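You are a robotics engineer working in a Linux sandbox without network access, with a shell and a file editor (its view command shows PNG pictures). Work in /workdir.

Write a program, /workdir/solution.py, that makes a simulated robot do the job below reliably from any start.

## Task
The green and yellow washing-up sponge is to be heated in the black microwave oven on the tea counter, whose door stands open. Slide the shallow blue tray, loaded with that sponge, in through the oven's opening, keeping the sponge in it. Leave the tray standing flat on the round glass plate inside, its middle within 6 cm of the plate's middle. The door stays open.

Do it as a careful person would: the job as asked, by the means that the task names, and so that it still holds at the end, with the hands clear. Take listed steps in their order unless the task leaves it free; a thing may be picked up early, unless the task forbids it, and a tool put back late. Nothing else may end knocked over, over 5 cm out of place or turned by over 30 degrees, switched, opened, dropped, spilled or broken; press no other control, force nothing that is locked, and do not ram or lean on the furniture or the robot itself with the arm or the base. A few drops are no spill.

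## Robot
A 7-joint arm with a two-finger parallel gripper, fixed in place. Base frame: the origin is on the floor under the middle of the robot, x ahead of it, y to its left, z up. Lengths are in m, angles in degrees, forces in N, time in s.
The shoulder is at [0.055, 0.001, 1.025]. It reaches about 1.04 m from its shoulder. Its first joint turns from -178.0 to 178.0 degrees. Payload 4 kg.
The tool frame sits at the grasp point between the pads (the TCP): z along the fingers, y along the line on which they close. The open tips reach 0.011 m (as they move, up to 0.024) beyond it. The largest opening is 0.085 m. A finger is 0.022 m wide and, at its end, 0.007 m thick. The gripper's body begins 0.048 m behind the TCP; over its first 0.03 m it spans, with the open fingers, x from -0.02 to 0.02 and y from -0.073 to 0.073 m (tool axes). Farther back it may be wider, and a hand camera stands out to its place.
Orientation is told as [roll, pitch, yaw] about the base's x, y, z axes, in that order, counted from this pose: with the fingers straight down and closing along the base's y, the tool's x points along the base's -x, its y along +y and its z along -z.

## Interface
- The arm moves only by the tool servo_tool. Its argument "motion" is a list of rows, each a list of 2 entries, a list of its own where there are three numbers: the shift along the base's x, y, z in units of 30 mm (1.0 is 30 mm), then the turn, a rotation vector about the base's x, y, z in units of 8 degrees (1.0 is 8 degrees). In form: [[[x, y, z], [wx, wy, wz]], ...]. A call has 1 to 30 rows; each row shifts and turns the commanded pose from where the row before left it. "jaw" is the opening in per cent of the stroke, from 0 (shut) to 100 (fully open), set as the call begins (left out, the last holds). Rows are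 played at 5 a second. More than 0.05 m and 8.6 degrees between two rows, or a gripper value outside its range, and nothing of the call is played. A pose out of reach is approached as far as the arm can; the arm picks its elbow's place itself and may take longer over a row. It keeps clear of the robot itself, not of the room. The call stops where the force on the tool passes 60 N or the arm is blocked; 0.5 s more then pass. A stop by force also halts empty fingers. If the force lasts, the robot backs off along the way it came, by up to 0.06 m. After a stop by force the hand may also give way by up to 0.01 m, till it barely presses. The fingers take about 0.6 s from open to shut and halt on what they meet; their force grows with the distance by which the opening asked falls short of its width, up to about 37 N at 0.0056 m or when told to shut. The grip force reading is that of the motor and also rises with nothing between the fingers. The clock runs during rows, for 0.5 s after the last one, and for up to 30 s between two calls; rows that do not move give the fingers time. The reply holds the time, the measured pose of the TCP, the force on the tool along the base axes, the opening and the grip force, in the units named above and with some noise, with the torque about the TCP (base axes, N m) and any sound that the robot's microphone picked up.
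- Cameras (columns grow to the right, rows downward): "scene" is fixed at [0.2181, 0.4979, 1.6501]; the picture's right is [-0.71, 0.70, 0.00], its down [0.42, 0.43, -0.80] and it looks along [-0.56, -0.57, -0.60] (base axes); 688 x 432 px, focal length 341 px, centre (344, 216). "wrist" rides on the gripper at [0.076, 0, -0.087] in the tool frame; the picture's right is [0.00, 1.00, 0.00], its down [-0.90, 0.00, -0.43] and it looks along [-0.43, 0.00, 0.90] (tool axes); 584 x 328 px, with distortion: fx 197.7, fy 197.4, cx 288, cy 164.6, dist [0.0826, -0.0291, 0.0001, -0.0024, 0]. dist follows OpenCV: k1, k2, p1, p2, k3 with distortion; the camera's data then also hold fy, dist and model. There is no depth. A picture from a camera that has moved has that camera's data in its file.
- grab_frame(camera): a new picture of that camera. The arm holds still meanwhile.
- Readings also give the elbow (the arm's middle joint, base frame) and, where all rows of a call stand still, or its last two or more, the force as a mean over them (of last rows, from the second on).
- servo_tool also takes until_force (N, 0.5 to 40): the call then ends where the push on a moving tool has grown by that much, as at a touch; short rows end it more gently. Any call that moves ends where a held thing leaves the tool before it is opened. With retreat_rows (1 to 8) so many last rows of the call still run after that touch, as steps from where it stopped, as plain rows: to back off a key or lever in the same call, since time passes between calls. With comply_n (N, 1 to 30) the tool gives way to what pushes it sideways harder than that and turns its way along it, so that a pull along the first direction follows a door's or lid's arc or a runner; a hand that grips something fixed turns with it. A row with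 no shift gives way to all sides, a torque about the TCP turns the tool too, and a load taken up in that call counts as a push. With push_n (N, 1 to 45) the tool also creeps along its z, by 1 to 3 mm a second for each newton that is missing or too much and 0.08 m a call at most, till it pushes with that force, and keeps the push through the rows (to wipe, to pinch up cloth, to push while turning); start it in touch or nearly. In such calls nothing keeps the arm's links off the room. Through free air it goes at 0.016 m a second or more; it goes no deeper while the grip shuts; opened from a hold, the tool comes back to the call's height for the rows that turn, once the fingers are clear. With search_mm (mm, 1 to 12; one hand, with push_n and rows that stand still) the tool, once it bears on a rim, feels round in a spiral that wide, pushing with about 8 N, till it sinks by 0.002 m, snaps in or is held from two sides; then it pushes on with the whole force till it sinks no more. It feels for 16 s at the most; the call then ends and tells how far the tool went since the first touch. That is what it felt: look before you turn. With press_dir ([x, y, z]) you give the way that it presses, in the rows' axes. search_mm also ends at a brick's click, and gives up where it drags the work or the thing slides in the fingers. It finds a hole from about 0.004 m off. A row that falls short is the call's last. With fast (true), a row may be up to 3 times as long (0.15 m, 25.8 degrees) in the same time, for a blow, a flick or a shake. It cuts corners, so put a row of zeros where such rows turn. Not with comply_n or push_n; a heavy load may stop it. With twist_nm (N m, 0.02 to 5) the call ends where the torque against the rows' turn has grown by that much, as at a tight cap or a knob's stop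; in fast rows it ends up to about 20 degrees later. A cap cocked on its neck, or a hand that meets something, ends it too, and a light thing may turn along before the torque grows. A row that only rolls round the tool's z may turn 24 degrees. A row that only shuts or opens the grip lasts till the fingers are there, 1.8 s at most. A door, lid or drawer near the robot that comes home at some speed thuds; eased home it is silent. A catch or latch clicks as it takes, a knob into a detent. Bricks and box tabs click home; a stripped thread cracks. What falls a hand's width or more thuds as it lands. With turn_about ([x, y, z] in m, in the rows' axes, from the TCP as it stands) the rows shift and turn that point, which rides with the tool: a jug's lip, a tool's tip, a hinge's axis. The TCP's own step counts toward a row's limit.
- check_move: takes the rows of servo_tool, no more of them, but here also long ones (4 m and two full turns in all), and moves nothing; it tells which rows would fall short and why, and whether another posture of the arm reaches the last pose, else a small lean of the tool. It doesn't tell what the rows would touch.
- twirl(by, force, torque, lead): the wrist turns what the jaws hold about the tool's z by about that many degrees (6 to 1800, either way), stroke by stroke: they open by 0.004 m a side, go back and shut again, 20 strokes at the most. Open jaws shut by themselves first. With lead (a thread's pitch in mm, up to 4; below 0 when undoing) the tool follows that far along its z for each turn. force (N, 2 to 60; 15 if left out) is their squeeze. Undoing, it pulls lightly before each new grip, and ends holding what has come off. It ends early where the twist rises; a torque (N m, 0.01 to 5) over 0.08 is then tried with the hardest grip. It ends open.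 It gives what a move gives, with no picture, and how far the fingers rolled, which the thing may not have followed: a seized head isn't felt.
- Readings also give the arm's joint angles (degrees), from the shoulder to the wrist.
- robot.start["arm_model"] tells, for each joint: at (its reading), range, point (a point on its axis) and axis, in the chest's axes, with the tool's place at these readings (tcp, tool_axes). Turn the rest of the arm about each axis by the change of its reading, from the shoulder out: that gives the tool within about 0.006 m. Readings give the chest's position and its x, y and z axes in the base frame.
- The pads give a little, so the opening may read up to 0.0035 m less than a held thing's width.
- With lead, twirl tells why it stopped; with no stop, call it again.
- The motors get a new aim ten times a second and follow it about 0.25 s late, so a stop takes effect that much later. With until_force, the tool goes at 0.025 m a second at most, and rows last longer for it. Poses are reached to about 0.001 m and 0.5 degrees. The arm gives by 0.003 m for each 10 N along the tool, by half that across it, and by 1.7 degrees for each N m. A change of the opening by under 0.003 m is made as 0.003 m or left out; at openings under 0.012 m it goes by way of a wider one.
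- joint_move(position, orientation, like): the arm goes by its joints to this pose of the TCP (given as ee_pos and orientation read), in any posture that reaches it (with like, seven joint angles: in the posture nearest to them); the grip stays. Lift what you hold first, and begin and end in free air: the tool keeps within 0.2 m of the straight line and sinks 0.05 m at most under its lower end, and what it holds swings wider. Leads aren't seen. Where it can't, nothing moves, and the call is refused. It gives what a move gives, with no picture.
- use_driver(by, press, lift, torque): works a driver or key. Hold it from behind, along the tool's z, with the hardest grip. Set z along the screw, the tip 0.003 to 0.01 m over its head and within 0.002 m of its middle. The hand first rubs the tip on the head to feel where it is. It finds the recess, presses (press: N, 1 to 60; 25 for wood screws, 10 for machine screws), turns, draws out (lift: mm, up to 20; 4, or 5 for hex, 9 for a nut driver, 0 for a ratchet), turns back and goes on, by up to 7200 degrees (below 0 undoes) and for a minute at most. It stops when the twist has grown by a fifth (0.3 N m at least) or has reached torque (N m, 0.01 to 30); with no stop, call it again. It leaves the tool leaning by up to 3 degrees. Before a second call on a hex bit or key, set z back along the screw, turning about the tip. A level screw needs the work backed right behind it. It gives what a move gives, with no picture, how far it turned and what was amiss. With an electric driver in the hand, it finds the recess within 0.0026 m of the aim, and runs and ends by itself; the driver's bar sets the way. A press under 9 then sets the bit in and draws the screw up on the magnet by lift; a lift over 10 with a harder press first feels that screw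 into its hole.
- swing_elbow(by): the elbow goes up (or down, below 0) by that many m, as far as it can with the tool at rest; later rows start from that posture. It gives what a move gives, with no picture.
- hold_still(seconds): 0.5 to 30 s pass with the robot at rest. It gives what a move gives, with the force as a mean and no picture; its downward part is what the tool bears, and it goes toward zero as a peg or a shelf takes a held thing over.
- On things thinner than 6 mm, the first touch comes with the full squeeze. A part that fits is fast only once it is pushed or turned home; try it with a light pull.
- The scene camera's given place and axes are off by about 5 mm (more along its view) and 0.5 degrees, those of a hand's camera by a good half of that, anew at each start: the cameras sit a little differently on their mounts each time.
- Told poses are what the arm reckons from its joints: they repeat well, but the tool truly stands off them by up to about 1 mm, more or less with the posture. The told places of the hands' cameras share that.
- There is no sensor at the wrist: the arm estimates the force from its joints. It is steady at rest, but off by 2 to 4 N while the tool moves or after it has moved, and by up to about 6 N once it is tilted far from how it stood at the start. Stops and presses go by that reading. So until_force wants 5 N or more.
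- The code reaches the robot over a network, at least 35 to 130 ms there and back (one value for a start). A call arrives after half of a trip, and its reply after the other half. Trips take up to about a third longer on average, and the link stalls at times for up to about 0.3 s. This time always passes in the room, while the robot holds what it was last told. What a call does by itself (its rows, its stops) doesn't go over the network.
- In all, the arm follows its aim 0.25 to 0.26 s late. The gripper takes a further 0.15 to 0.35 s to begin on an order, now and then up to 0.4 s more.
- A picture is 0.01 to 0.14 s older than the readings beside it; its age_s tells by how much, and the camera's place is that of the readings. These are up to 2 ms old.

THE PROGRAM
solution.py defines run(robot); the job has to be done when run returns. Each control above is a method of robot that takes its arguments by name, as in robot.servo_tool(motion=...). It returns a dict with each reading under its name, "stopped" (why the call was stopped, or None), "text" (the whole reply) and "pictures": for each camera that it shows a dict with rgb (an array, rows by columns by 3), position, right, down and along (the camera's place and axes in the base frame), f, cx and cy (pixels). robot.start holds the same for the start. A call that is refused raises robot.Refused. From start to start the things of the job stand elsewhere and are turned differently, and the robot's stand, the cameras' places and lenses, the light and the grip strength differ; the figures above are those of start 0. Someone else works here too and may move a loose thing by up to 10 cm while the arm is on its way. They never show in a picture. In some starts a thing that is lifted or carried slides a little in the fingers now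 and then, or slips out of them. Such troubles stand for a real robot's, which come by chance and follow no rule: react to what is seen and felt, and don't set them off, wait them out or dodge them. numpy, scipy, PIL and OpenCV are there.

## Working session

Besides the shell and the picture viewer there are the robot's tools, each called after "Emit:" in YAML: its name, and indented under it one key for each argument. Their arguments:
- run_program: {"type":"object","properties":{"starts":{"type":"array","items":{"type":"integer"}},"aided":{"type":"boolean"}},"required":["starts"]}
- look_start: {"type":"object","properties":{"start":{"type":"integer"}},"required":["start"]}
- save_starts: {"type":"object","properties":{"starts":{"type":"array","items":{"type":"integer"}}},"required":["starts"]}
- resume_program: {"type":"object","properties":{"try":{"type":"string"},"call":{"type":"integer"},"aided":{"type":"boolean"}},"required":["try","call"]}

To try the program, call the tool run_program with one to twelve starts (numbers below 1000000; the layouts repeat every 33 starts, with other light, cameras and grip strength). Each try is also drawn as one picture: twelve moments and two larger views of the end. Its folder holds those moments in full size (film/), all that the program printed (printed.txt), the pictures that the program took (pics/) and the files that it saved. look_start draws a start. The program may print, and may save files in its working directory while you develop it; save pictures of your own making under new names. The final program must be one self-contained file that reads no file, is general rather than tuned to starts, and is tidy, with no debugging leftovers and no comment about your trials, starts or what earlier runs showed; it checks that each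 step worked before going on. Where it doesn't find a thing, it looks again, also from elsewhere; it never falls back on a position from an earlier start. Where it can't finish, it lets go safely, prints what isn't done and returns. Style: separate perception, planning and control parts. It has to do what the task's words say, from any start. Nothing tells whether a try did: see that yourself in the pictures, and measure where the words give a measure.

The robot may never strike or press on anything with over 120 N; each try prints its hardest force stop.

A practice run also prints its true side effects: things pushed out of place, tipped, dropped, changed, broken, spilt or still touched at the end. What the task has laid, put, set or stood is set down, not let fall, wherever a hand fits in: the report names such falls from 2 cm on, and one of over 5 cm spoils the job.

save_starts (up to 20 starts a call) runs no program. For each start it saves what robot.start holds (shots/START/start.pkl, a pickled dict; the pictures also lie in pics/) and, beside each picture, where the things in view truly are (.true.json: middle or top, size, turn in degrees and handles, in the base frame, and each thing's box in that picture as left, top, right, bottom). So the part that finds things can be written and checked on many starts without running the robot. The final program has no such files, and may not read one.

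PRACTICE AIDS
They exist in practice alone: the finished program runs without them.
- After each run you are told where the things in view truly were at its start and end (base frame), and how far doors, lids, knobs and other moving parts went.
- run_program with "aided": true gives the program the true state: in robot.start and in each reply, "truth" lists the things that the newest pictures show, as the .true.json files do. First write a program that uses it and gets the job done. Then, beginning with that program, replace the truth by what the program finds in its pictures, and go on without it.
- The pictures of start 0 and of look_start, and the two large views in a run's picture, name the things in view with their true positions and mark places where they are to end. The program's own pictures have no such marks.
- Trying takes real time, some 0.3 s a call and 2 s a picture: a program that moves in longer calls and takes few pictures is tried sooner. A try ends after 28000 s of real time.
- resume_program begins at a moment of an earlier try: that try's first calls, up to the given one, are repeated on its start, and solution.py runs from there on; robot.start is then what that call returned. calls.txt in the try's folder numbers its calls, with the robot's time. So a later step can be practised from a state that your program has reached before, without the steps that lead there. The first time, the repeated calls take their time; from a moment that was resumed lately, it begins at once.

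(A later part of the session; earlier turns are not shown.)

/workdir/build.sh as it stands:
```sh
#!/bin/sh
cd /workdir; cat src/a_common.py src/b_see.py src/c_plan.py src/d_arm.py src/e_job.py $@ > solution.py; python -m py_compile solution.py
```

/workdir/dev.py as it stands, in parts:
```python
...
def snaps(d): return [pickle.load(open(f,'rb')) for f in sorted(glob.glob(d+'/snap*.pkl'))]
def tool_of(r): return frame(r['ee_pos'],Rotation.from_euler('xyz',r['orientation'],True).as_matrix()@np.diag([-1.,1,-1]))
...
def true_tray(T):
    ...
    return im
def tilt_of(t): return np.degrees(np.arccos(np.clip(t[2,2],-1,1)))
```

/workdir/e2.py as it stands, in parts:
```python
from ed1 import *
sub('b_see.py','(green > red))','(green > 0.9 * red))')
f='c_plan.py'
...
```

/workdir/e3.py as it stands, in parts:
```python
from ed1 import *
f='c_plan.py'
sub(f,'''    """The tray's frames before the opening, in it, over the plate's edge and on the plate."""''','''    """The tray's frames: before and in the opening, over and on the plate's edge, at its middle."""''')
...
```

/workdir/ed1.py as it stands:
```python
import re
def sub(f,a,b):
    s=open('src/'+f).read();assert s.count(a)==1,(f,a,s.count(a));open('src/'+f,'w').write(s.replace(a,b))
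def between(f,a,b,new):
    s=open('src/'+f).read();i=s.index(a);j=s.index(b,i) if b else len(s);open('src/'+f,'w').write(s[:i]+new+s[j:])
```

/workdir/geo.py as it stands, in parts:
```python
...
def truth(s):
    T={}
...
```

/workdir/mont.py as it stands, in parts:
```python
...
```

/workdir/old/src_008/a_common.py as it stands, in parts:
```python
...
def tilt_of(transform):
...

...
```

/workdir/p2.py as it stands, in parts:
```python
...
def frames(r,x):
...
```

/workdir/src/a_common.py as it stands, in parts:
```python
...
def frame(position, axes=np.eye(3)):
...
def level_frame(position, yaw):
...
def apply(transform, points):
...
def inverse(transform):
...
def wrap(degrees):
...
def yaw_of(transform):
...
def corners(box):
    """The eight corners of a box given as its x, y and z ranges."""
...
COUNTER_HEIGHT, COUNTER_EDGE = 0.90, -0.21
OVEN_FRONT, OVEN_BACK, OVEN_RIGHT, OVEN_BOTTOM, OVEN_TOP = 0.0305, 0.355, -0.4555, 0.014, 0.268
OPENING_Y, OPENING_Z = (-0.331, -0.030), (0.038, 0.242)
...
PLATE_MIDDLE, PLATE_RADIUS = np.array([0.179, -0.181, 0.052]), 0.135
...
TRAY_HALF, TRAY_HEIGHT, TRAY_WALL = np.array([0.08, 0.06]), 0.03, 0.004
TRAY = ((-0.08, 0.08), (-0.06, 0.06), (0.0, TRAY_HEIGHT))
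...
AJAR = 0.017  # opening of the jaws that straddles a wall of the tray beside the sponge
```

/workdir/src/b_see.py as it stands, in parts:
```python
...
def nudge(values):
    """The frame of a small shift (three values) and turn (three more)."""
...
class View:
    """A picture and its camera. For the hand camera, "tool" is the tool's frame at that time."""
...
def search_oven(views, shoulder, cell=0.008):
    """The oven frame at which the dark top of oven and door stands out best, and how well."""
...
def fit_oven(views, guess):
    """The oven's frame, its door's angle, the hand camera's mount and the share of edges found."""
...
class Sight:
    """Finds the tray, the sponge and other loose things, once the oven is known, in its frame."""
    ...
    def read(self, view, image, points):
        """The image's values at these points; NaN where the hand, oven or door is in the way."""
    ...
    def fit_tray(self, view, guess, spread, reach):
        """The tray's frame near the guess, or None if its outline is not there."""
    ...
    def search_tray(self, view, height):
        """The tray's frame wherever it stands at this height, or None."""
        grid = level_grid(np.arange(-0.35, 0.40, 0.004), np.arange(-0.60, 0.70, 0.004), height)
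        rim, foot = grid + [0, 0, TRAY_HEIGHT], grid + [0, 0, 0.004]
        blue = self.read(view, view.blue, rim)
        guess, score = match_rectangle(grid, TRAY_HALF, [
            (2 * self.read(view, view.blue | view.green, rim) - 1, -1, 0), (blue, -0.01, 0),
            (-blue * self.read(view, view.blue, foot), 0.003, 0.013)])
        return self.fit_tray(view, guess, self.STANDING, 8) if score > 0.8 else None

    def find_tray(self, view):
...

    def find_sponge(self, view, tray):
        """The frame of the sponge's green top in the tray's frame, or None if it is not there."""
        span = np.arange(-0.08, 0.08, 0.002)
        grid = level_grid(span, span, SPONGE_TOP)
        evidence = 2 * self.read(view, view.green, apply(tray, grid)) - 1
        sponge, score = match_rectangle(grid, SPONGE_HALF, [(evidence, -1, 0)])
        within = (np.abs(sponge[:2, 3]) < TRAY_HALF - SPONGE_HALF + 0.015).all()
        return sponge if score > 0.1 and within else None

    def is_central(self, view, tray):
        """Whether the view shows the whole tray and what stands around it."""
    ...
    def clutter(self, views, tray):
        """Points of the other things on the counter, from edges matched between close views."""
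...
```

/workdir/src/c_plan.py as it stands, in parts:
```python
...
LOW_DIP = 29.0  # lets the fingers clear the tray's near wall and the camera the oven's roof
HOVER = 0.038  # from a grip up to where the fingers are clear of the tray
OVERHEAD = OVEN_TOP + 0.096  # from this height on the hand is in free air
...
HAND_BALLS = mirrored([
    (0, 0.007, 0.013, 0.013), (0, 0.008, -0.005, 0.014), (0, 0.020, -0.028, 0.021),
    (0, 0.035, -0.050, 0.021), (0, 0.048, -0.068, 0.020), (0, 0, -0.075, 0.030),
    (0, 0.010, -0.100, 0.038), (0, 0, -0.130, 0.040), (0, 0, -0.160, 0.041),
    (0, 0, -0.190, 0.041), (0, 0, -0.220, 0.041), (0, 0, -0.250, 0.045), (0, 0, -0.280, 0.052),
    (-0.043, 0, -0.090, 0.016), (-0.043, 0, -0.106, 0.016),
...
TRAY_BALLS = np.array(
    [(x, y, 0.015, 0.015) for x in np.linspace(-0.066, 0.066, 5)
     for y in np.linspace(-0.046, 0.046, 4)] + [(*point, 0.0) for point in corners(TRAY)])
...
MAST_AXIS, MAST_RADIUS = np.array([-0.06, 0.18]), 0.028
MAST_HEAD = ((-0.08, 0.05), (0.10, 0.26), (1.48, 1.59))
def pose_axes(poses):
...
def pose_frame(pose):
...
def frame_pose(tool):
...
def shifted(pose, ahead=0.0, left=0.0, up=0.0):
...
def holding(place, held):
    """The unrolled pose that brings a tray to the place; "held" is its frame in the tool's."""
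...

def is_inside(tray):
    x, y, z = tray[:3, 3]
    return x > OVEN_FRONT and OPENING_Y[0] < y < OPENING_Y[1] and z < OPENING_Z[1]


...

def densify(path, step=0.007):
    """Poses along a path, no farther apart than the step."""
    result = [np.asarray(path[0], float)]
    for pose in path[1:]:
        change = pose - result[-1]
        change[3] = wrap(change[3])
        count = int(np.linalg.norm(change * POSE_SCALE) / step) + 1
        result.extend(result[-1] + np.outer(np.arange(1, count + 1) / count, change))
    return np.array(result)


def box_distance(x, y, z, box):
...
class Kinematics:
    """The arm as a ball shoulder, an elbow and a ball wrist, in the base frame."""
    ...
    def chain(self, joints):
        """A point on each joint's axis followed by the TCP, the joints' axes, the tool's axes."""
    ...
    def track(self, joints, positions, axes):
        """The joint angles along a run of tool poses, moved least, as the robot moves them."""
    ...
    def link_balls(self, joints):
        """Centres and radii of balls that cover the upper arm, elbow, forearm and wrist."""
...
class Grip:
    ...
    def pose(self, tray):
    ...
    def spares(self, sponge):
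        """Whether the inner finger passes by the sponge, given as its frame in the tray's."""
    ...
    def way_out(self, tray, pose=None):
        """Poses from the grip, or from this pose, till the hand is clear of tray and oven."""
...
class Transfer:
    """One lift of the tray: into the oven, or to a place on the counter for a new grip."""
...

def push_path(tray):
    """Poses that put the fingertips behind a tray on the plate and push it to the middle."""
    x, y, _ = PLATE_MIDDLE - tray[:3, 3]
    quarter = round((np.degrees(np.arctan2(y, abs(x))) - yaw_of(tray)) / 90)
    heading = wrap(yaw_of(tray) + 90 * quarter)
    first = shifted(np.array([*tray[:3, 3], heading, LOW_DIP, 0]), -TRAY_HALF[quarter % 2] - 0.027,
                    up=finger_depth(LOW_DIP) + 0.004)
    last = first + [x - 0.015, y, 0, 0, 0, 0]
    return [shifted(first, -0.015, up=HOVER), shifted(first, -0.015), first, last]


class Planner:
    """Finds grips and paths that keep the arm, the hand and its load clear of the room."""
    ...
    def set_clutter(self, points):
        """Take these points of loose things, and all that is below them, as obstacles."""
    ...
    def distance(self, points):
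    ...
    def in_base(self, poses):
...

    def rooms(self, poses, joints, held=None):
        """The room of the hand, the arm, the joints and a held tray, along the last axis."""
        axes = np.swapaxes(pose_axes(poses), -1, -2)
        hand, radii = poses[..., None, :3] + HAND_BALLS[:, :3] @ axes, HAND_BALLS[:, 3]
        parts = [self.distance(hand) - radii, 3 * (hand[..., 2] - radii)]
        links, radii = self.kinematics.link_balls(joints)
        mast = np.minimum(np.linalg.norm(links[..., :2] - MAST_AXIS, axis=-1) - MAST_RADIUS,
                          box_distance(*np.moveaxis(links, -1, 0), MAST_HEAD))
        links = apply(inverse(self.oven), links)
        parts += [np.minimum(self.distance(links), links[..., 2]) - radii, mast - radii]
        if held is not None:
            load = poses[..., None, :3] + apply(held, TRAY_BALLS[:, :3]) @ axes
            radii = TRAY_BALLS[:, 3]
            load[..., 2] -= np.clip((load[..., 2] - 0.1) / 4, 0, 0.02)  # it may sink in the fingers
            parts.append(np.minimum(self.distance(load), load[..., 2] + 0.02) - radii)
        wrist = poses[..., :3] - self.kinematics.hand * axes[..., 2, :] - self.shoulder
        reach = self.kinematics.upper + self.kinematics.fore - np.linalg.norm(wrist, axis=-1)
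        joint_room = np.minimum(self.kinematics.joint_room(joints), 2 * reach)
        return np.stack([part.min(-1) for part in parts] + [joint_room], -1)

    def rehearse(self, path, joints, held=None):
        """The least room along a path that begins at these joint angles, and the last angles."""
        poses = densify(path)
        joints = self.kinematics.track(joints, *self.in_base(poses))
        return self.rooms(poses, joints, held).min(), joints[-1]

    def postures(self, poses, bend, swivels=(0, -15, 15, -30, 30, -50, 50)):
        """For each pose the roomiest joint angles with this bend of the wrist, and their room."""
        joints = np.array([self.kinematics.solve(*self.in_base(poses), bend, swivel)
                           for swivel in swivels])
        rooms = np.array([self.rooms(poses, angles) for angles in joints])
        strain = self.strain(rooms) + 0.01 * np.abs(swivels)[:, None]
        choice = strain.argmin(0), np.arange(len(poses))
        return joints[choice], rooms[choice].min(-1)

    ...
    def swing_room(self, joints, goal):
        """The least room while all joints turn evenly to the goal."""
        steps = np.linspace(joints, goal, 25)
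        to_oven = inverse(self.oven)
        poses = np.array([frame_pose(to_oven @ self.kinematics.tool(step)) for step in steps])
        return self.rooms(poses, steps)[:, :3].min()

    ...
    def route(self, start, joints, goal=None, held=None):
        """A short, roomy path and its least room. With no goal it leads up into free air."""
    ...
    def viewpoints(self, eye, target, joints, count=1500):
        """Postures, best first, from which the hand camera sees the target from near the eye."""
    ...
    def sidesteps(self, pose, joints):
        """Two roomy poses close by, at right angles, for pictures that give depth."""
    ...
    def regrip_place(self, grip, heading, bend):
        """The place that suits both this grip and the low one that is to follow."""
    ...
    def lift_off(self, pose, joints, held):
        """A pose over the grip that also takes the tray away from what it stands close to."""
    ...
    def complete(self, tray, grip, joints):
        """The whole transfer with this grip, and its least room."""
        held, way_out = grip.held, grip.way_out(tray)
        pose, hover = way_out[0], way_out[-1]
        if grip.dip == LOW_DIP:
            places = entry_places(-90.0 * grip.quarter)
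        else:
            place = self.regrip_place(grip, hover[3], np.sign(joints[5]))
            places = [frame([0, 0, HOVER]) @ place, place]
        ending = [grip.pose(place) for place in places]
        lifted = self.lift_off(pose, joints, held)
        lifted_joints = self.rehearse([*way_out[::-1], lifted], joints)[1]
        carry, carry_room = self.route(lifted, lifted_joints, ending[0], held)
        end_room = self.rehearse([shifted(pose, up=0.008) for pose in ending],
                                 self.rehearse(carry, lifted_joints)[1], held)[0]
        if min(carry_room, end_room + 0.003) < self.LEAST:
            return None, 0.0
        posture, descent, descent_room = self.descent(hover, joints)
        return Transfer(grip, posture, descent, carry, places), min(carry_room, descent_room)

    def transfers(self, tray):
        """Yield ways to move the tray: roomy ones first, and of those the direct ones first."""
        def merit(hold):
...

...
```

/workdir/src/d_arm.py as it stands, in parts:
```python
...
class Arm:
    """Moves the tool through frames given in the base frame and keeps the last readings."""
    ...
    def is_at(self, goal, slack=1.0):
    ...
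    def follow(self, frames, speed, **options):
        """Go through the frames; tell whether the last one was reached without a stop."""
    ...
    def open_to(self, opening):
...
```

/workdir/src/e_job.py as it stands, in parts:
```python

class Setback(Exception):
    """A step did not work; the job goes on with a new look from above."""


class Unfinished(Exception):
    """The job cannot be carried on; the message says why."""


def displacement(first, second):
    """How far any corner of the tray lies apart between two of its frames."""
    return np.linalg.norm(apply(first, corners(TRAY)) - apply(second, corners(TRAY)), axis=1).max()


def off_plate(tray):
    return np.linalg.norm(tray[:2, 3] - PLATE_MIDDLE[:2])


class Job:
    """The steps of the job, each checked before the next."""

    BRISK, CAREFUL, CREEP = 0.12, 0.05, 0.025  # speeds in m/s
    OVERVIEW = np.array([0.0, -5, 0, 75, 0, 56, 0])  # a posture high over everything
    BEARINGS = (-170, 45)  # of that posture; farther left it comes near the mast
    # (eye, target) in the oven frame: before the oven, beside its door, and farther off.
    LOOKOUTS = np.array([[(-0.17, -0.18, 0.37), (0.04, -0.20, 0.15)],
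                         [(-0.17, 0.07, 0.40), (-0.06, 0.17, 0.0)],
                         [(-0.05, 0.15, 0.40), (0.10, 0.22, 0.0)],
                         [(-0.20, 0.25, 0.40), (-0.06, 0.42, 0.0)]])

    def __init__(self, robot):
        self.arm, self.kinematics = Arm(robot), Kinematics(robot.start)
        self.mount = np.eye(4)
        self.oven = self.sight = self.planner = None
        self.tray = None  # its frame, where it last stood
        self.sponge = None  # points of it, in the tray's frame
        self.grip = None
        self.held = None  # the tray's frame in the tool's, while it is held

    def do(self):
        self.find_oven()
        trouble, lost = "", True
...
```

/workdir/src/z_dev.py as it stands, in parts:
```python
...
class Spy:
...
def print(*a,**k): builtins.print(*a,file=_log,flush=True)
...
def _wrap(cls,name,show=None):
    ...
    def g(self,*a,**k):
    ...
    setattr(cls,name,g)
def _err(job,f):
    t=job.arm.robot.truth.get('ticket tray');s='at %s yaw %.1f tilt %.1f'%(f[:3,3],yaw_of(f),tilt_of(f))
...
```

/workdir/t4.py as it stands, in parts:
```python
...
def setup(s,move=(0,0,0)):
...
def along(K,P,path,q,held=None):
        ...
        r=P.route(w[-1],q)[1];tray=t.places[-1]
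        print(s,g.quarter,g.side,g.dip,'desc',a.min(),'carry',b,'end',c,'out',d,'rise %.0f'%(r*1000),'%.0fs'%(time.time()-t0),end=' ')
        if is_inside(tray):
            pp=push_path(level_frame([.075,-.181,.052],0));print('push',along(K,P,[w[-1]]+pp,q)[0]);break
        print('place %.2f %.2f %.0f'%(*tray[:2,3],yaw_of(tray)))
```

```bash
cd /workdir; cat > t5.py <<'E'
from t4 import *
for s in map(int,sys.argv[1:]):
    K,P,tray=setup(s);t=next(P.transfers(tray));g=t.grip
    a,q=along(K,P,t.descent+g.way_out(tray)[::-1]+t.carry,t.posture);print(s,'sh',P.shoulder*1000,t.posture)
    e=[g.pose(p) for p in t.places];path=e+g.way_out(t.places[-1])
    for a,b in zip(path,path[1:]):
        r,q=along(K,P,[a,b],q);print(r,q,apply(inverse(P.oven),K.chain(q)[0][[3,5]]).ravel()*1000)
print(K.limits.T)
E
python t5.py 2 23; grep -a "servo" runs/007_start23/log.txt | tail -5 | cut -c1-150
```

```text
2 sh [-601.  -70.  125.] [   4.    6.   -3.   89. -121.  -57.  104.]
[38 99 74 56 55] [ -15.   28.   57.  124. -131.   39.  126.] [-436.   37.  497. -279. -123.  276.]
[19 99 57 99 64] [ -19.   36.   53.  116. -132.   40.  122.] [-386.   48.  467. -227. -123.  256.]
[10 99 42 99 58] [ -20.   40.   53.  116. -137.   43.  124.] [-363.   56.  448. -221. -123.  231.]
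[10 99 30 99 58] [ -25.   45.   48.  101. -132.   36.  114.] [-326.   46.  421. -142. -123.  231.]
[10 99 30 99 65] [ -25.   45.   48.  101. -131.   36.  114.] [-326.   46.  421. -142. -123.  231.]
[10 99 28 99 65] [ -25.   45.   48.  101. -132.   36.  114.] [-327.   48.  422. -142. -120.  231.]
[10 99 17 99 51] [ -23.   47.   51.  104. -141.   42.  121.] [-324.   61.  413. -154. -120.  219.]
[11 99  2 99 33] [ -20.   49.   54.  111. -153.   53.  128.] [-319.   77.  400. -182. -120.  196.]
[11 99  2 99 33] [ -18.   45.   56.  123. -153.   60.  133.] [-345.   78.  423. -247. -120.  200.]
[26 99 15 99 33] [ -15.   35.   59.  124. -141.   48.  130.] [-398.   61.  469. -269. -120.  247.]
23 sh [-582. -277.  125.] [-21.  31.  22.  56.  43.  63. -67.]
[38 99 74 76 20] [ -45.   22.   28.  121.  139.   22. -162.] [-479. -161.  516. -279. -123.  276.]
[19 99 63 99 12] [ -54.   28.   23.  114.  146.   21. -167.] [-429. -149.  496. -227. -123.  256.]
[10 99 62 99  7] [ -57.   31.   19.  115.  149.   25. -170.] [-406. -145.  484. -221. -123.  231.]
[10 99 48 99  7] [ -62.   38.   19.  100.  150.   17. -170.] [-361. -139.  456. -142. -123.  231.]
[10 99 48 99  8] [ -62.   38.   19.  100.  150.   17. -170.] [-361. -139.  456. -142. -123.  231.]
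[10 99 45 99  8] [ -61.   38.   20.  100.  150.   17. -170.] [-362. -136.  455. -142. -120.  231.]
[10 99 45 99  5] [ -62.   38.   17.  103.  152.   25. -171.] [-360. -140.  456. -154. -120.  219.]
[11 99 47 99  0] [ -62.   38.   16.  109.  154.   39. -175.] [-360. -138.  454. -182. -120.  196.]
[11 99 52 99  0] [ -57.   33.   16.  120.  152.   45. -175.] [-395. -139.  476. -247. -120.  200.]
[26 99 63 99  0] [ -53.   25.   19.  122.  145.   32. -167.] [-445. -159.  505. -269. -120.  247.]
[[-175. -126. -175.    2. -175. -117. -175.]
 [ 175.  126.  175.  145.  175.  117.  175.]]
  #30 servo 20 t 63.3 [0.1648, -0.7229, 0.9936] q [-55, 39, 30, 102, -14, -18, -9] F [-2.3, 2.1, -1.5] w 0.0036 25.9 ([0.104, -0.745, 0.976], -94.0, 0
  #32 servo 8 t 65.6 [0.1651, -0.7236, 0.9845] q [-55, 40, 30, 102, -15, -19, -9] F [-1.0, 2.8, -1.0] w 0.0036 25.9 ([0.104, -0.745, 0.967], -94.0, 0)
  #33 servo 4 t 67.4 [0.1651, -0.7235, 0.9844] q [-55, 40, 30, 102, -15, -19, -9] F [-1.0, 2.8, 0.0] w 0.0148 0.0 ([0.104, -0.745, 0.967], -94.0, 0)  
  #34 servo 23 t 72.6 [0.1723, -0.6338, 1.0151] q [-42, 30, 38, 117, -20, -22, -5] F [-3.6, -0.3, -0.8] w 0.0148 0.0 ([0.104, -0.745, 0.967], -94.0, 0
  #36 servo 9 t 75.2 [0.178, -0.5441, 1.0632] q [-17, 18, 58, 127, -38, -19, 13] F [-2.0, -0.3, -1.8] w 0.0148 0.0 ([0.104, -0.745, 0.967], -94.0, 0) 
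```

```bash
cd /workdir; cat > e4.py <<'E'
from ed1 import *
f='c_plan.py'
between(f,'    def rooms(','    def postures','''    def rooms(self, poses, joints, held=None):
        """The room of the joints, the arm, the hand and a held tray, along the last axis."""
        axes = np.swapaxes(pose_axes(poses), -1, -2)
        links, radii = self.kinematics.link_balls(joints)
        mast = np.minimum(np.linalg.norm(links[..., :2] - MAST_AXIS, axis=-1) - MAST_RADIUS,
                          box_distance(*np.moveaxis(links, -1, 0), MAST_HEAD))
        links = apply(inverse(self.oven), links)
        parts = [np.minimum(np.minimum(self.distance(links), links[..., 2]), mast) - radii]
        hand, radii = poses[..., None, :3] + HAND_BALLS[:, :3] @ axes, HAND_BALLS[:, 3]
        parts += [self.distance(hand) - radii, 4 * (hand[..., 2] - radii)]
        if held is not None:
            load = poses[..., None, :3] + apply(held, TRAY_BALLS[:, :3]) @ axes
            load[..., 2] -= np.clip((load[..., 2] - 0.1) / 4, 0, 0.02)  # it may sink in the fingers
            parts.append(np.minimum(self.distance(load), load[..., 2] + 0.02) - TRAY_BALLS[:, 3])
        wrist = poses[..., :3] - self.kinematics.hand * axes[..., 2, :] - self.shoulder
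        reach = self.kinematics.upper + self.kinematics.fore - np.linalg.norm(wrist, axis=-1)
        joint_room = np.minimum(self.kinematics.joint_room(joints), 2 * reach)
        return np.stack([joint_room] + [part.min(-1) for part in parts], -1)

    def rehearse(self, path, joints, held=None, parts=None):
        """The least room along a path that begins at these joint angles, and the last angles.

        Only the first so many parts of the rooms count, if that is given.
        """
        poses = densify(path)
        joints = self.kinematics.track(joints, *self.in_base(poses))
        return self.rooms(poses, joints, held)[:, :parts].min(), joints[-1]

''')
sub(f,'self.rooms(poses, steps)[:, :3].min()','self.rooms(poses, steps)[:, 1:].min()')
between(f,'        ending = [grip.pose(place)','    def transfers','''        ending = [*map(grip.pose, places), *grip.way_out(places[-1])]
        lifted = self.lift_off(pose, joints, held)
        lifted_joints = self.rehearse([*way_out[::-1], lifted], joints)[1]
        carry, room = self.route(lifted, lifted_joints, ending[0], held)
        room = min(room, self.rehearse(carry + ending, lifted_joints, parts=2)[0])
        if room < self.LEAST:
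            return None, 0.0
        posture, descent, descent_room = self.descent(hover, joints)
        return Transfer(grip, posture, descent, carry, places), min(room, descent_room)

''')
E
grep -n "swing_room" -A7 src/c_plan.py | head -12
```

```text
333:    def swing_room(self, joints, goal):
334-        """The least room while all joints turn evenly to the goal."""
335-        steps = np.linspace(joints, goal, 25)
336-        to_oven = inverse(self.oven)
337-        poses = np.array([frame_pose(to_oven @ self.kinematics.tool(step)) for step in steps])
338-        return self.rooms(poses, steps)[:, :3].min()
339-
340-    # ---- paths
```

```bash
cd /workdir; python - <<'E'
s=open('e4.py').read()
s=s.replace("parts = [np.minimum(np.minimum(self.distance(links), links[..., 2]), mast) - radii]","parts = [mast - radii, np.minimum(self.distance(links), links[..., 2]) - radii]").replace("[:, 1:].min()","[:, 2:].min()").replace("parts=2","parts=3")
s=s.replace("The room of the joints, the arm, the hand and a held tray, along the last axis.","Along the last axis, the room of: joints, arm to mast, arm, hand, hand to counter, load.")
open('e4.py','w').write(s)
E
python e4.py; python - <<'E'
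s=open('/workdir/t4.py').read()
s=s.replace("'carry',b,'end',c,'out',d,","'carry',b.min(),'end',np.minimum(c[:3],d[:3]),").replace("[w[-1]]+pp,q)[0])","[w[-1]]+pp,q)[0][:3])")
open('/workdir/t4.py','w').write(s)
E
(timeout 550 python t4.py 0 2 3 5 7 8 10 12 15 > o1.txt 2>&1 &  timeout 550 python t4.py 17 23 24 27 29 31 32 > o2.txt 2>&1; wait); cat o1.txt o2.txt | sed 's/  */ /g'
```

```text
0 0 1 29.0 desc 29 carry 26 end [46 41 46] rise 31 6s push [44 99 68]
2 0 1 29.0 desc 31 carry 18 end [55 99 61] rise 31 4s push [57 99 78]
3 0 1 29.0 desc 24 carry 24 end [32 99 67] rise 31 2s push [51 99 84]
5 1 1 88 desc 13 carry 13 end [19 78 99] rise 19 20s place -0.07 -0.14 10
5 0 1 29.0 desc 21 carry 15 end [86 20 57] rise 31 6s push [84 54 75]
7 0 1 62 desc 31 carry 29 end [81 60 99] rise 42 11s place -0.11 -0.23 10
7 0 -1 29.0 desc 40 carry 22 end [60 22 99] rise 39 2s push [29 39 99]
8 0 1 62 desc 25 carry 17 end [99 99 99] rise 61 4s place -0.09 -0.26 10
8 0 -1 29.0 desc 37 carry 31 end [54 50 99] rise 38 2s push [42 99 99]
10 1 1 75 desc 14 carry 23 end [97 57 99] rise 26 13s place -0.11 -0.20 0
10 0 1 29.0 desc 23 carry 20 end [85 56 56] rise 31 5s push [83 99 74]
12 0 1 29.0 desc 27 carry 27 end [83 99 69] rise 31 3s push [92 99 91]
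15 0 1 29.0 desc 29 carry 18 end [51 21 47] rise 31 3s push [34 99 68]
17 0 1 29.0 desc 24 carry 24 end [33 99 66] rise 31 2s push [31 99 83]
23 0 1 29.0 desc 26 carry 26 end [69 77 45] rise 31 3s push [41 99 67]
24 1 1 75 desc 28 carry 19 end [78 77 99] rise 40 3s place -0.11 -0.26 40
24 0 -1 29.0 desc 20 carry 16 end [51 37 99] rise 38 6s push [59 99 99]
27 0 1 62 desc 27 carry 27 end [89 71 99] rise 25 10s place -0.11 -0.29 30
27 0 -1 29.0 desc 40 carry 19 end [42 17 99] rise 35 2s push [30 14 99]
29 1 1 88 desc 21 carry 17 end [90 99 99] rise 43 6s place -0.11 -0.20 0
29 0 1 29.0 desc 31 carry 52 end [87 99 53] rise 31 1s push [77 99 72]
31 0 1 29.0 desc 25 carry 25 end [41 48 59] rise 31 2s push [30 99 76]
32 0 1 29.0 desc 25 carry 25 end [88 95 46] rise 31 3s push [50 99 68]
```

```bash
cd /workdir; cat > q9.py <<'E'
from dev import *
F=pickle.load(open('fits.pkl','rb'));E=[]
_m=match_rectangle
def match_rectangle(*a):
    r=_m(*a);SC.append(r[1]);return (r[0],9) if len(a[2])>1 else r
Sight.search_tray.__globals__['match_rectangle']=match_rectangle
for d in sorted(F)[int(sys.argv[1])::2]:
    o,a,m=F[d];sg=Sight(o,a)
    for i,p in enumerate(snaps(d)):
        r=p['reading'];T=p['truth']
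        if p['cam']!='wrist' or i<3 or r['gripper_width']<0.01 or 'ticket tray' not in T: continue
        v=View(p,tool_of(r),m);tt=inverse(o)@true_tray(T)
        dist=np.linalg.norm(apply(inverse(o),v.camera[:3,3])-tt[:3,3])
        for h in (0,.052):
            SC=[];tray=sg.search_tray(v,h);right=abs(tt[2,3]-h)<.01
            s=None if tray is None else sg.find_sponge(v,tray)
            err=-1 if tray is None else np.linalg.norm(tray[:3,3]-tt[:3,3])*1000
            E.append((right,dist,SC[0],err,s is not None))
            if (right and dist<0.24 and (SC[0]<0.9 or s is None)) or (s is not None and err>4): print(d[5:],i,h,'dist %.2f'%dist,np.round(SC,2),'err %.0f'%err,s is not None)
pickle.dump(E,open('q9_%s.pkl'%sys.argv[1],'wb'))
E
python q9.py 0 & python q9.py 1; wait
```

```text
007_start24 5 0.052 dist 0.26 [0.71 0.34] err 59 True
007_start24 6 0.052 dist 0.21 [0.56 0.22] err 65 True
007_start24 10 0.052 dist 0.21 [0.46 0.23] err 65 True
007_start7 4 0.052 dist 0.47 [0.78 0.29] err 53 True
007_start7 11 0.052 dist 0.47 [0.72 0.36] err 54 True
008_start1 15 0.052 dist 0.49 [0.66 0.18] err 54 True
008_start1 19 0.052 dist 0.49 [0.48 0.19] err 56 True
008_start24 8 0.052 dist 0.21 [0.55 0.21] err 65 True
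008_start24 11 0.052 dist 0.20 [0.46 0.24] err 65 True
007_start10 5 0.052 dist 0.29 [0.67 0.4 ] err 70 True
007_start10 10 0.052 dist 0.21 [0.55 0.26] err 64 True
007_start27 4 0.052 dist 0.47 [0.75 0.26] err 52 True
007_start5 5 0.052 dist 0.27 [0.79 0.37] err 65 True
007_start8 4 0.052 dist 0.48 [0.78 0.28] err 54 True
008_start2 15 0.052 dist 0.49 [0.94 0.51] err 57 True
008_start2 16 0 dist 0.49 [0.6  0.24] err 31 True
008_start2 16 0.052 dist 0.49 [0.48 0.18] err 55 True
008_start2 17 0.052 dist 0.48 [0.74 0.18] err 56 True
008_start2 24 0.052 dist 0.50 [0.77 0.33] err 56 True
008_start2 34 0.052 dist 0.49 [0.71 0.24] err 56 True
008_start2 36 0.052 dist 0.50 [0.66 0.13] err 69 True
008_start8 12 0 dist 0.19 [0.9 0.6] err 1 True
008_start8 14 0 dist 0.19 [0.89 0.56] err 2 True
```

```bash
cd /workdir; cat > e5.py <<'E'
from ed1 import *
sub('b_see.py','''        return self.fit_tray(view, guess, self.STANDING, 8) if score > 0.8 else None
''','''        if score < 0.7 or is_inside(guess) != (height > TRAY_HEIGHT):
            return None
        return self.fit_tray(view, guess, self.STANDING, 8)
''')
s=open('src/c_plan.py').read();i=s.index('def is_inside');j=s.index('def densify')
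open('src/c_plan.py','w').write(s[:i]+s[j:])
open('src/a_common.py','a').write('\n\n'+s[i:j]+'''def off_plate(tray):
    return np.linalg.norm(tray[:2, 3] - PLATE_MIDDLE[:2])


def displacement(first, second):
    """How far any corner of the tray lies apart between two of its frames."""
    return np.linalg.norm(apply(first, corners(TRAY)) - apply(second, corners(TRAY)), axis=1).max()
''')
open('src/e_job.py','w').write('''

class Setback(Exception):
    """A step did not work; the job goes on with a new look from above."""


class Unfinished(Exception):
    """The job cannot be carried on; the message says why."""


class Job:
    """The steps of the job, each checked before the next."""

    BRISK, CAREFUL, CREEP, GENTLE = 0.12, 0.05, 0.025, 0.015  # speeds in m/s
    OVERVIEW = np.array([0.0, -5, 0, 75, 0, 56, 0])  # a posture high over everything
    BEARINGS = (-170, 45)  # of that posture; farther left it comes near the mast
    # Where to look for the tray: beside the door, before the oven, farther off, in the oven.
    SPOTS = [frame(point) for point in ((-0.06, 0.16, 0), (-0.08, -0.18, 0), (0.10, 0.22, 0),
                                        (-0.06, 0.40, 0), PLATE_MIDDLE)]
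    PEEK = np.array([-0.08, -0.15, 0.16, 0, LOW_DIP, 0])  # a pose that looks into the oven

    def __init__(self, robot):
        self.arm, self.kinematics = Arm(robot), Kinematics(robot.start)
        self.mount = np.eye(4)
        self.oven = self.sight = self.planner = None
        self.tray = None  # its frame, where it last stood
        self.sponge = None  # its frame in the tray's
        self.grip = None
        self.held = None  # the tray's frame in the tool's, while it is held

    def do(self):
        self.find_oven()
        trouble, lost = "it stays short of the plate's middle", True
        for _ in range(10):
            try:
                if lost:
                    self.find_tray()
                if off_plate(self.tray) < 0.04:
                    return self.rise()
                if is_inside(self.tray):
                    self.push_in()
                else:
                    self.transfer()
                lost = False
            except Setback as setback:
                trouble, lost = setback, True
                self.let_go()
        raise Unfinished(trouble)

    # ---- moving

    @property
    def tool(self):
        return inverse(self.oven) @ self.arm.tool

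    @property
    def pose(self):
        return frame_pose(self.tool)

    def move(self, path, speed, **options):
        poses = densify([self.pose, *path], 0.03)[1:]
        return self.arm.follow([self.oven @ pose_frame(pose) for pose in poses], speed, **options)

    def room(self, path):
        return self.planner.rehearse([self.pose, *path], self.arm.joints, self.held)[0]

    def rise(self):
        if self.pose[2] < OVERHEAD - 0.01:
            self.move(self.planner.route(self.pose, self.arm.joints)[0], self.BRISK)

    def bearing(self, point):
        x, y, _ = point - self.kinematics.shoulder
        return np.degrees(np.arctan2(y, x))

    def swing(self, joints):
        clear = self.planner is None or self.planner.swing_room(self.arm.joints, joints) > 0.015
        return clear and self.arm.take_posture(self.kinematics.tool(joints), joints)

    def take_overview(self, bearing):
        return self.swing(np.r_[np.clip(wrap(bearing), *self.BEARINGS), self.OVERVIEW[1:]])

    def take_posture(self, joints):
        """Rise and swing to these joint angles, if need be by way of the high posture."""
        self.rise()
        return self.swing(joints) or (self.take_overview(self.bearing(self.oven[:3, 3]))
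                                      and self.swing(joints))

    def descend(self, posture, path):
        """Take the posture and follow the path down from it; False if there is no room for that."""
        if not self.take_posture(posture) or self.room(path) < 0.004:
            return False
        if not self.move(path, self.BRISK):
            raise Setback("the hand was stopped on its way down")
        return True

    def approach(self, pose):
        """Go to a pose before the opening: straight if there is room, else from above."""
        if self.pose[2] < OPENING_Z[1] and self.room([pose]) > Planner.LEAST:
            return self.move([pose], self.CAREFUL)
        for bend in (-1, 1):
            joints, _ = self.planner.postures(pose[None], bend)
            if self.descend(*self.planner.descent(pose, joints[0])[:2]):
                return True
        return False

    def take_lookout(self, eye, target):
        return any(map(self.take_posture, self.planner.viewpoints(eye, target, self.arm.joints)))

    def face(self, place):
        """Bring the hand camera to where it would see a tray at this place."""
        if is_inside(place):
            return self.approach(self.PEEK)
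        target = place[:3, 3]
        return self.take_lookout(target + [-0.11, -0.08 * (target[1] > 0), 0.40], target)

    # ---- looking

    def look(self):
        picture = self.arm.picture("wrist")
        return View(picture, self.arm.tool, self.mount)

    def adopt_oven(self, views, guess):
        """Fit the oven to the views, and take it as known if it fits."""
        oven, door_angle, mount, share = fit_oven(views, guess)
        if share > 0.55:
            self.oven, self.mount, self.sight = oven, mount, Sight(oven, door_angle)
            self.planner = Planner(self.kinematics, oven, door_angle)
        return share > 0.55

    def find_oven(self):
        """Look round from high up till the oven is seen, then measure it from close by."""
        above = self.arm.tool
        above[2, 3] = max(above[2, 3], COUNTER_HEIGHT + OVEN_TOP + 0.072)
        self.arm.follow([above], self.BRISK)
        if not self.arm.is_at(above, 4):
            raise Unfinished("the hand could not be raised for a look round")
        self.arm.open_to(AJAR)
        shoulder, views = self.kinematics.shoulder, []
        for sweep in (0, -45, 45, -90, 90, -135, 135):
            bearing = self.bearing(above[:3, 3]) + sweep
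            if not self.take_overview(bearing):
                continue
            views.append(self.look())
            guess, _ = search_oven([View(self.arm.picture("scene")), *views], shoulder)
            if self.take_overview(self.bearing(apply(guess, PLATE_MIDDLE))):
                views.append(self.look())
            guess, score = search_oven(views[-2:], shoulder)
            if score > 0.2 and self.adopt_oven(views, guess):
                close = []
                if self.take_lookout((-0.17, -0.18, 0.37), (0.04, -0.20, 0.15)):
                    close.append(self.look())
                if self.face(self.SPOTS[0]):
                    close.append(self.look())
                if close and self.adopt_oven(views + close, self.oven):
                    return
        raise Unfinished("the open oven was not found")

    def adopt_tray(self, view, tray):
        """Take this frame as the tray's, if there is one and the sponge is seen in it."""
        sponge = None if tray is None else self.sight.find_sponge(view, tray)
        if sponge is not None:
            self.tray, self.sponge = tray, sponge
        return sponge is not None

    def find_tray(self):
        """Look for the tray from here and then from elsewhere, and map the things around it."""
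        last = [] if self.tray is None else [self.tray]
        for spot in (None, *last, *self.SPOTS):
            if spot is not None and not self.face(spot):
                continue
            view = self.look()
            tray = self.sight.find_tray(view)
            if tray is not None and not self.sight.is_central(view, tray) and self.face(tray):
                view = self.look()
                tray = self.sight.find_tray(view)
            if self.adopt_tray(view, tray):
                return None if is_inside(tray) else self.map_clutter(view)
        raise Unfinished("the tray was not found with the sponge in it")

    def map_clutter(self, view):
        views = [view]
        for step in self.planner.sidesteps(self.pose, self.arm.joints):
            self.move([step], self.BRISK)
            views.append(self.look())
        self.planner.set_clutter(self.sight.clutter(views, self.tray))

    def confirm_tray(self, expected, leeway):
        """Measure the standing tray anew; it has to be within the leeway of its expected frame."""
        view = self.look()
        tray = self.sight.find_tray(view)
        if tray is not None and abs(wrap(yaw_of(tray) - yaw_of(expected))) > 90:
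            tray = tray @ level_frame([0, 0, 0], 180)
        if not self.adopt_tray(view, tray) or displacement(tray, expected) > leeway:
            raise Setback("the loaded tray is not where it was expected")

    def measure_hold(self):
        """Measure how the tray sits in the fingers; return how far it has sunk there."""
        if not self.arm.pinches_wall:
            raise Setback("the tray slipped out of the fingers")
        view = self.look()
        tray = self.sight.find_held_tray(view, self.tool @ self.grip.held)
        if tray is None:
            raise Setback("the tray is not seen in the hand as it should be")
        self.held = inverse(self.tool) @ tray
        return (inverse(self.held) - inverse(self.grip.held))[2, 3]

    # ---- handling the tray

    def transfer(self):
        """Lift the tray once: into the oven, or to where it can be gripped for that."""
        for transfer in self.planner.transfers(self.tray):
            if self.descend(transfer.posture, transfer.descent):
                break
        else:
            raise Setback("no grip on the tray has room")
        self.grip, place = transfer.grip, transfer.places[-1]
        self.pick_up(transfer.carry[0])
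        self.carry(transfer.carry[1:])
        if is_inside(place):
            place = self.slide_in(transfer.places[1:])
        self.set_down(place)
        self.confirm_tray(place, 0.05)

    def pick_up(self, lifted):
        """Pinch the tray and lift it to this pose; take it anew if it slips or sinks far."""
        planned = self.tray
        for _ in range(4):
            self.confirm_tray(planned, 0.015)
            if not self.grip.spares(self.sponge):
                self.arm.open_to(0)
                self.move(self.grip.sweep(self.tray), self.GENTLE)
                self.arm.open_to(AJAR)
                self.confirm_tray(planned, 0.015)
            way_in = self.grip.way_out(self.tray)[::-1]
            self.move(way_in, self.CREEP, until_force=10)
            if self.pose[2] < way_in[-1][2] + 0.005:
                self.arm.open_to(0)
            if self.arm.pinches_wall:
                self.held = self.grip.held
                if (self.move([lifted], self.CAREFUL) and self.arm.pinches_wall
                        and self.measure_hold() < 0.010):
                    return
            self.set_down(self.tray)
        raise Setback("the tray does not stay in the fingers")

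    def carry(self, path):
        if self.room(path) < 0.002:
            path, room = self.planner.route(self.pose, self.arm.joints, path[-1], self.held)
            if room < 0:
                raise Setback("there is no room to carry the tray")
        if not self.move(path, self.BRISK):
            raise Setback("the tray was stopped or lost on its way")
        self.measure_hold()

    def slide_in(self, places):
        """Pass the tray through the opening, as far as the hand fits; return its place there."""
        if self.move([holding(place, self.held) for place in places[:2]], self.CAREFUL):
            self.measure_hold()
            glides = [[shifted(holding(place, self.held), up=height) for place in places[2:]]
                      for height in (0.010, 0.008, 0.006, 0.004)]
            glide = max(glides, key=self.room)
            if self.room(glide) > 0.0025:
                self.move(glide, self.CREEP, until_force=10)
        self.measure_hold()
        place = place_on_plate(self.tool @ self.held)
        if place is None:
            raise Setback("the tray was stopped in the opening")
        return place

    def push_in(self):
        """Push the tray, which stands on the plate, on toward the middle."""
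        path = push_path(self.tray)
        if not self.approach(path[0]) or self.room(path) < 0.002:
            raise Setback("there is no room to push the tray")
        self.move(path, self.CREEP, until_force=10)
        self.move([shifted(self.pose, -0.02), path[0]], self.CAREFUL)
        self.confirm_tray(self.tray, PLATE_RADIUS)

    def set_down(self, place):
        """Lower the tray, if it is still held, till it stands; open the jaws and draw them away."""
        if self.arm.pinches_wall:
            goal = shifted(holding(place, self.held), up=-0.0015)
            for force in (6, 12):
                self.move([goal], self.GENTLE, until_force=force)
                if self.pose[2] < goal[2] + 0.004:
                    break
        self.tray, self.held = place, None
        self.arm.open_to(AJAR)
        way_out = self.grip.way_out(place, self.pose)
        if not self.move(way_out, self.CREEP, until_force=12):
            self.move([shifted(self.pose, -0.01), way_out[-1]], self.CREEP)

    def let_go(self):
        """Put a held tray on the nearest safe place, and bring the hand up into free air."""
        if self.held is not None:
            tray = self.tool @ self.held
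            place = place_on_plate(tray)
            if place is None and self.arm.pinches_wall:
                place = self.tray if tray[1, 3] > 0 else self.planner.regrip_place(
                    self.grip, self.pose[3], np.sign(self.arm.joints[5]))
                over = shifted(holding(place, self.held), up=HOVER)
                path, _ = self.planner.route(self.pose, self.arm.joints, over, self.held)
                self.move(path, self.CAREFUL)
            if place is None:
                self.held = None
                self.arm.open_to(AJAR)
            else:
                self.set_down(place)
        if self.planner is not None:
            self.rise()


def run(robot):
    job = Job(robot)
    try:
        job.do()
    except (Unfinished, robot.Refused) as reason:
        print(f"Not done: the loaded tray is not in place on the oven's plate: {reason}.")
        job.let_go()
    else:
        print(f"Done: the tray stands {100 * off_plate(job.tray):.1f} cm from the plate's middle.")
''')
sub('c_plan.py','def push_path','''def place_on_plate(tray):
    """The frame on the plate under a carried tray, or None if it would not stand there."""
    if is_inside(tray) and off_plate(tray) < PLATE_RADIUS - 0.008:
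        return level_frame([*tray[:2, 3], PLATE_MIDDLE[2]], yaw_of(tray))
    return None


def push_path''')
sub('b_see.py','    def find_sponge','''    def find_held_tray(self, view, gripped):
        """The frame of the tray in the hand, where it may have sunk since it was gripped."""
        trays = (self.fit_tray(view, gripped @ nudge([0, 0, -sunk, 0, 0, 0]), self.HELD, 28)
                 for sunk in (0, 0.012, 0.024))
        return next((tray for tray in trays if tray is not None), None)

    def find_sponge''')
between('z_dev.py',"def _err(",None,'''def tilt_of(t): return np.degrees(np.arccos(np.clip(t[2,2],-1,1)))
def _err(job,f):
    t=job.arm.robot.truth.get('ticket tray');s='at %s yaw %.1f tilt %.1f'%(f[:3,3],yaw_of(f),tilt_of(f))
    if t: s+=' ERR %s %.1f true tilt %s'%(((apply(inverse(job.oven@f),t['centre'])-[0,0,.015])*1000).round(1),wrap(2*(yaw_of(job.oven@f)-t['yaw']))/2,t['tilt'])
    return s
def _sp(j):
    t=j.arm.robot.truth.get('counter sponge')
    return ' sp %s %.0f %s'%((j.sponge[:2,3]*1000).round(),yaw_of(j.sponge),(apply(inverse(j.oven@j.tray),t['centre'])*1000).round() if t else '')
_wrap(Job,'adopt_oven',lambda j,r,a:(r,r and (j.oven[:3,3],round(yaw_of(j.oven),2),j.mount[:3,3],'plate',apply(j.oven,PLATE_MIDDLE),pickle.dump((j.oven,yaw_of(j.sight.to_door),j.mount),open('fit.pkl','wb')))))
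_wrap(Job,'find_tray',lambda j,r,a:_err(j,j.tray)+_sp(j))
_wrap(Job,'confirm_tray',lambda j,r,a:_err(j,j.tray)+_sp(j))
_wrap(Job,'measure_hold',lambda j,r,a:'slide %.1f %s %s'%(r*1000,Rotation.from_matrix((inverse(j.grip.held)@j.held)[:3,:3]).as_rotvec(degrees=True).round(1),_err(j,j.tool@j.held)))
_wrap(Job,'pick_up',lambda j,r,a:j.grip)
_wrap(Job,'room',lambda j,r,a:round(r,4))
_wrap(Grip,'sweep')
for _n in 'descend carry slide_in set_down let_go push_in face'.split(): _wrap(Job,_n)
_cl=[]
_wrap(Sight,'clutter',lambda j,r,a:(_cl.append(0),np.save('clutter%d.npy'%len(_cl),r),len(r))[2])
''')
E
python e5.py; cat > src/y_exp.py <<'E'

# experiments: push the sponge to the wall first, and force the push fallback
_pick=Job.pick_up
def pick_up(self,lifted):
    if not hasattr(self,'did'):
        self.did=True;g=self.grip;p=g.pose(self.tray);self.confirm_tray(self.tray,.015);p=g.pose(self.tray)
        self.arm.open_to(0);far=2*TRAY_HALF[1-g.quarter%2]-.004
        d=0.042 if int(abs(self.oven[0,3])*1000)%2 else 0.032
        self.move([shifted(p,0,-g.side*i,u) for i,u in ((0,HOVER),(far-.012,HOVER),(far-.012,.019),(far-d,.019),(far-d+.004,HOVER),(0,HOVER))],.02)
        self.arm.open_to(AJAR)
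    return _pick(self,lifted)
_ep=entry_places
def entry_places(yaw): 
    p=_ep(yaw);return p[:4]+p[3:4]
E
echo ok
```

```text
ok
```

```bash
cd /workdir; sed -i "s/if not hasattr(self,'did'):/if not hasattr(self,'did') and is_before_oven(self.tray):/; s/d=0.042 if .*/d=0.052 if g.side>0 else 0.044/" src/y_exp.py; echo "Job.pick_up=pick_up" >> src/y_exp.py; ./build.sh src/y_exp.py src/z_dev.py
```

```text
(no output)
```

Emit:
run_program:
  starts: [41,43,34]
  aided: true

```text
start 41: the program ran to its end; ended at 333 s after 135 calls; force stops 0; side effects: ticket tray was lifted, not slid; picture: runs/009_start41/film.png
truly, at the start (base frame, m): ticket tray middle [0.313, -0.525, 0.915], turned -94.0 degrees; microwave plate top [0.015, -0.779, 0.952], turned 176.0 degrees; microwave door middle [0.235, -0.442, 1.041], turned to 100.0 degrees (shut 0.0, open 100.0); microwave power dial middle [-0.192, -0.571, 1.094], turned to 180.0 degrees (shut 0.0, open 180.0); microwave timer dial middle [-0.192, -0.571, 0.997], turned to -0.0 degrees (shut 0.0, open 300.0); counter sponge middle [0.313, -0.525, 0.92]; microwave turntable middle [0.015, -0.779, 0.948], turned to 0.0 degrees (shut 0.0, open 90.0)
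truly, at the end (base frame, m): ticket tray middle [-0.09, -0.528, 0.915], turned -77.0 degrees; microwave plate top [0.015, -0.779, 0.952], turned 176.0 degrees; microwave power dial middle [-0.192, -0.571, 1.094], turned to 180.0 degrees (shut 0.0, open 180.0); microwave timer dial middle [-0.192, -0.571, 0.997], turned to -0.0 degrees (shut 0.0, open 300.0); counter sponge middle [-0.126, -0.517, 0.935]; microwave door middle [0.235, -0.442, 1.041], turned to 100.0 degrees (shut 0.0, open 100.0); microwave turntable middle [0.015, -0.779, 0.948], turned to 0.0 degrees (shut 0.0, open 90.0)
truly, parts that move: microwave door turns from 0 (shut) to 100 (open) degrees: 100 at the start, 100 to 100 on the way, 100 at the end; microwave power dial turns from 0 (shut) to 180 (open) degrees: 180 at the start, 180 to 180 on the way, 180 at the end; microwave timer dial turns from 0 (shut) to 300 (open) degrees: -0 at the start, -0 to -0 on the way, -0 at the end; microwave turntable turns from 0 (shut) to 90 (open) degrees: 0 at the start, 0 to 0 on the way, 0 at the end

start 43: the program ran to its end; ended at 188 s after 72 calls; force stops 0; side effects: none; picture: runs/009_start43/film.png
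truly, at the start (base frame, m): ticket tray middle [0.567, 0.561, 0.915], turned 0.0 degrees; microwave plate top [0.778, 0.257, 0.952], turned -90.0 degrees; microwave door middle [0.428, 0.455, 1.041], turned to 100.0 degrees (shut 0.0, open 100.0)
truly, at the end (base frame, m): ticket tray middle [0.763, 0.256, 0.967], turned -1.0 degrees; microwave power dial middle [0.584, 0.037, 1.094], turned to 180.0 degrees (shut 0.0, open 180.0); microwave door middle [0.428, 0.455, 1.041], turned to 100.0 degrees (shut 0.0, open 100.0); microwave timer dial middle [0.584, 0.037, 0.997], turned to -0.0 degrees (shut 0.0, open 300.0); counter sponge middle [0.772, 0.26, 0.972]; microwave turntable middle [0.778, 0.257, 0.948], turned to 0.0 degrees (shut 0.0, open 90.0)
truly, parts that move: microwave door turns from 0 (shut) to 100 (open) degrees: 100 at the start, 100 to 100 on the way, 100 at the end; microwave power dial turns from 0 (shut) to 180 (open) degrees: 180 at the start, 180 to 180 on the way, 180 at the end; microwave timer dial turns from 0 (shut) to 300 (open) degrees: -0 at the start, -0 to -0 on the way, -0 at the end; microwave turntable turns from 0 (shut) to 90 (open) degrees: 0 at the start, 0 to 0 on the way, 0 at the end

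start 34: the program ran to its end; ended at 101 s after 41 calls; force stops 0; side effects: none; picture: runs/009_start34/film.png
truly, at the start (base frame, m): ticket tray middle [0.512, -0.18, 0.915], turned -50.0 degrees; microwave power dial middle [0.192, -0.612, 1.094], turned to 180.0 degrees (shut 0.0, open 180.0); microwave timer dial middle [0.192, -0.612, 0.997], turned to -0.0 degrees (shut 0.0, open 300.0); microwave door middle [0.407, -0.221, 1.041], turned to 100.0 degrees (shut 0.0, open 100.0)
truly, at the end (base frame, m): ticket tray middle [0.474, -0.603, 0.967], turned 40.0 degrees; microwave power dial middle [0.192, -0.612, 1.094], turned to 180.0 degrees (shut 0.0, open 180.0); microwave door middle [0.407, -0.221, 1.041], turned to 100.0 degrees (shut 0.0, open 100.0); microwave timer dial middle [0.192, -0.612, 0.997], turned to -0.0 degrees (shut 0.0, open 300.0); counter sponge middle [0.482, -0.591, 0.972]; microwave turntable middle [0.486, -0.615, 0.948], turned to -0.2 degrees (shut 0.0, open 90.0); lid middle [0.745, -0.469, 1.11], turned -50.0 degrees
truly, parts that move: microwave power dial turns from 0 (shut) to 180 (open) degrees: 180 at the start, 180 to 180 on the way, 180 at the end; microwave timer dial turns from 0 (shut) to 300 (open) degrees: -0 at the start, -0 to -0 on the way, -0 at the end; microwave door turns from 0 (shut) to 100 (open) degrees: 100 at the start, 100 to 100 on the way, 100 at the end; microwave turntable turns from 0 (shut) to 90 (open) degrees: 0 at the start, -0.2 to 0 on the way, -0.2 at the end
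```

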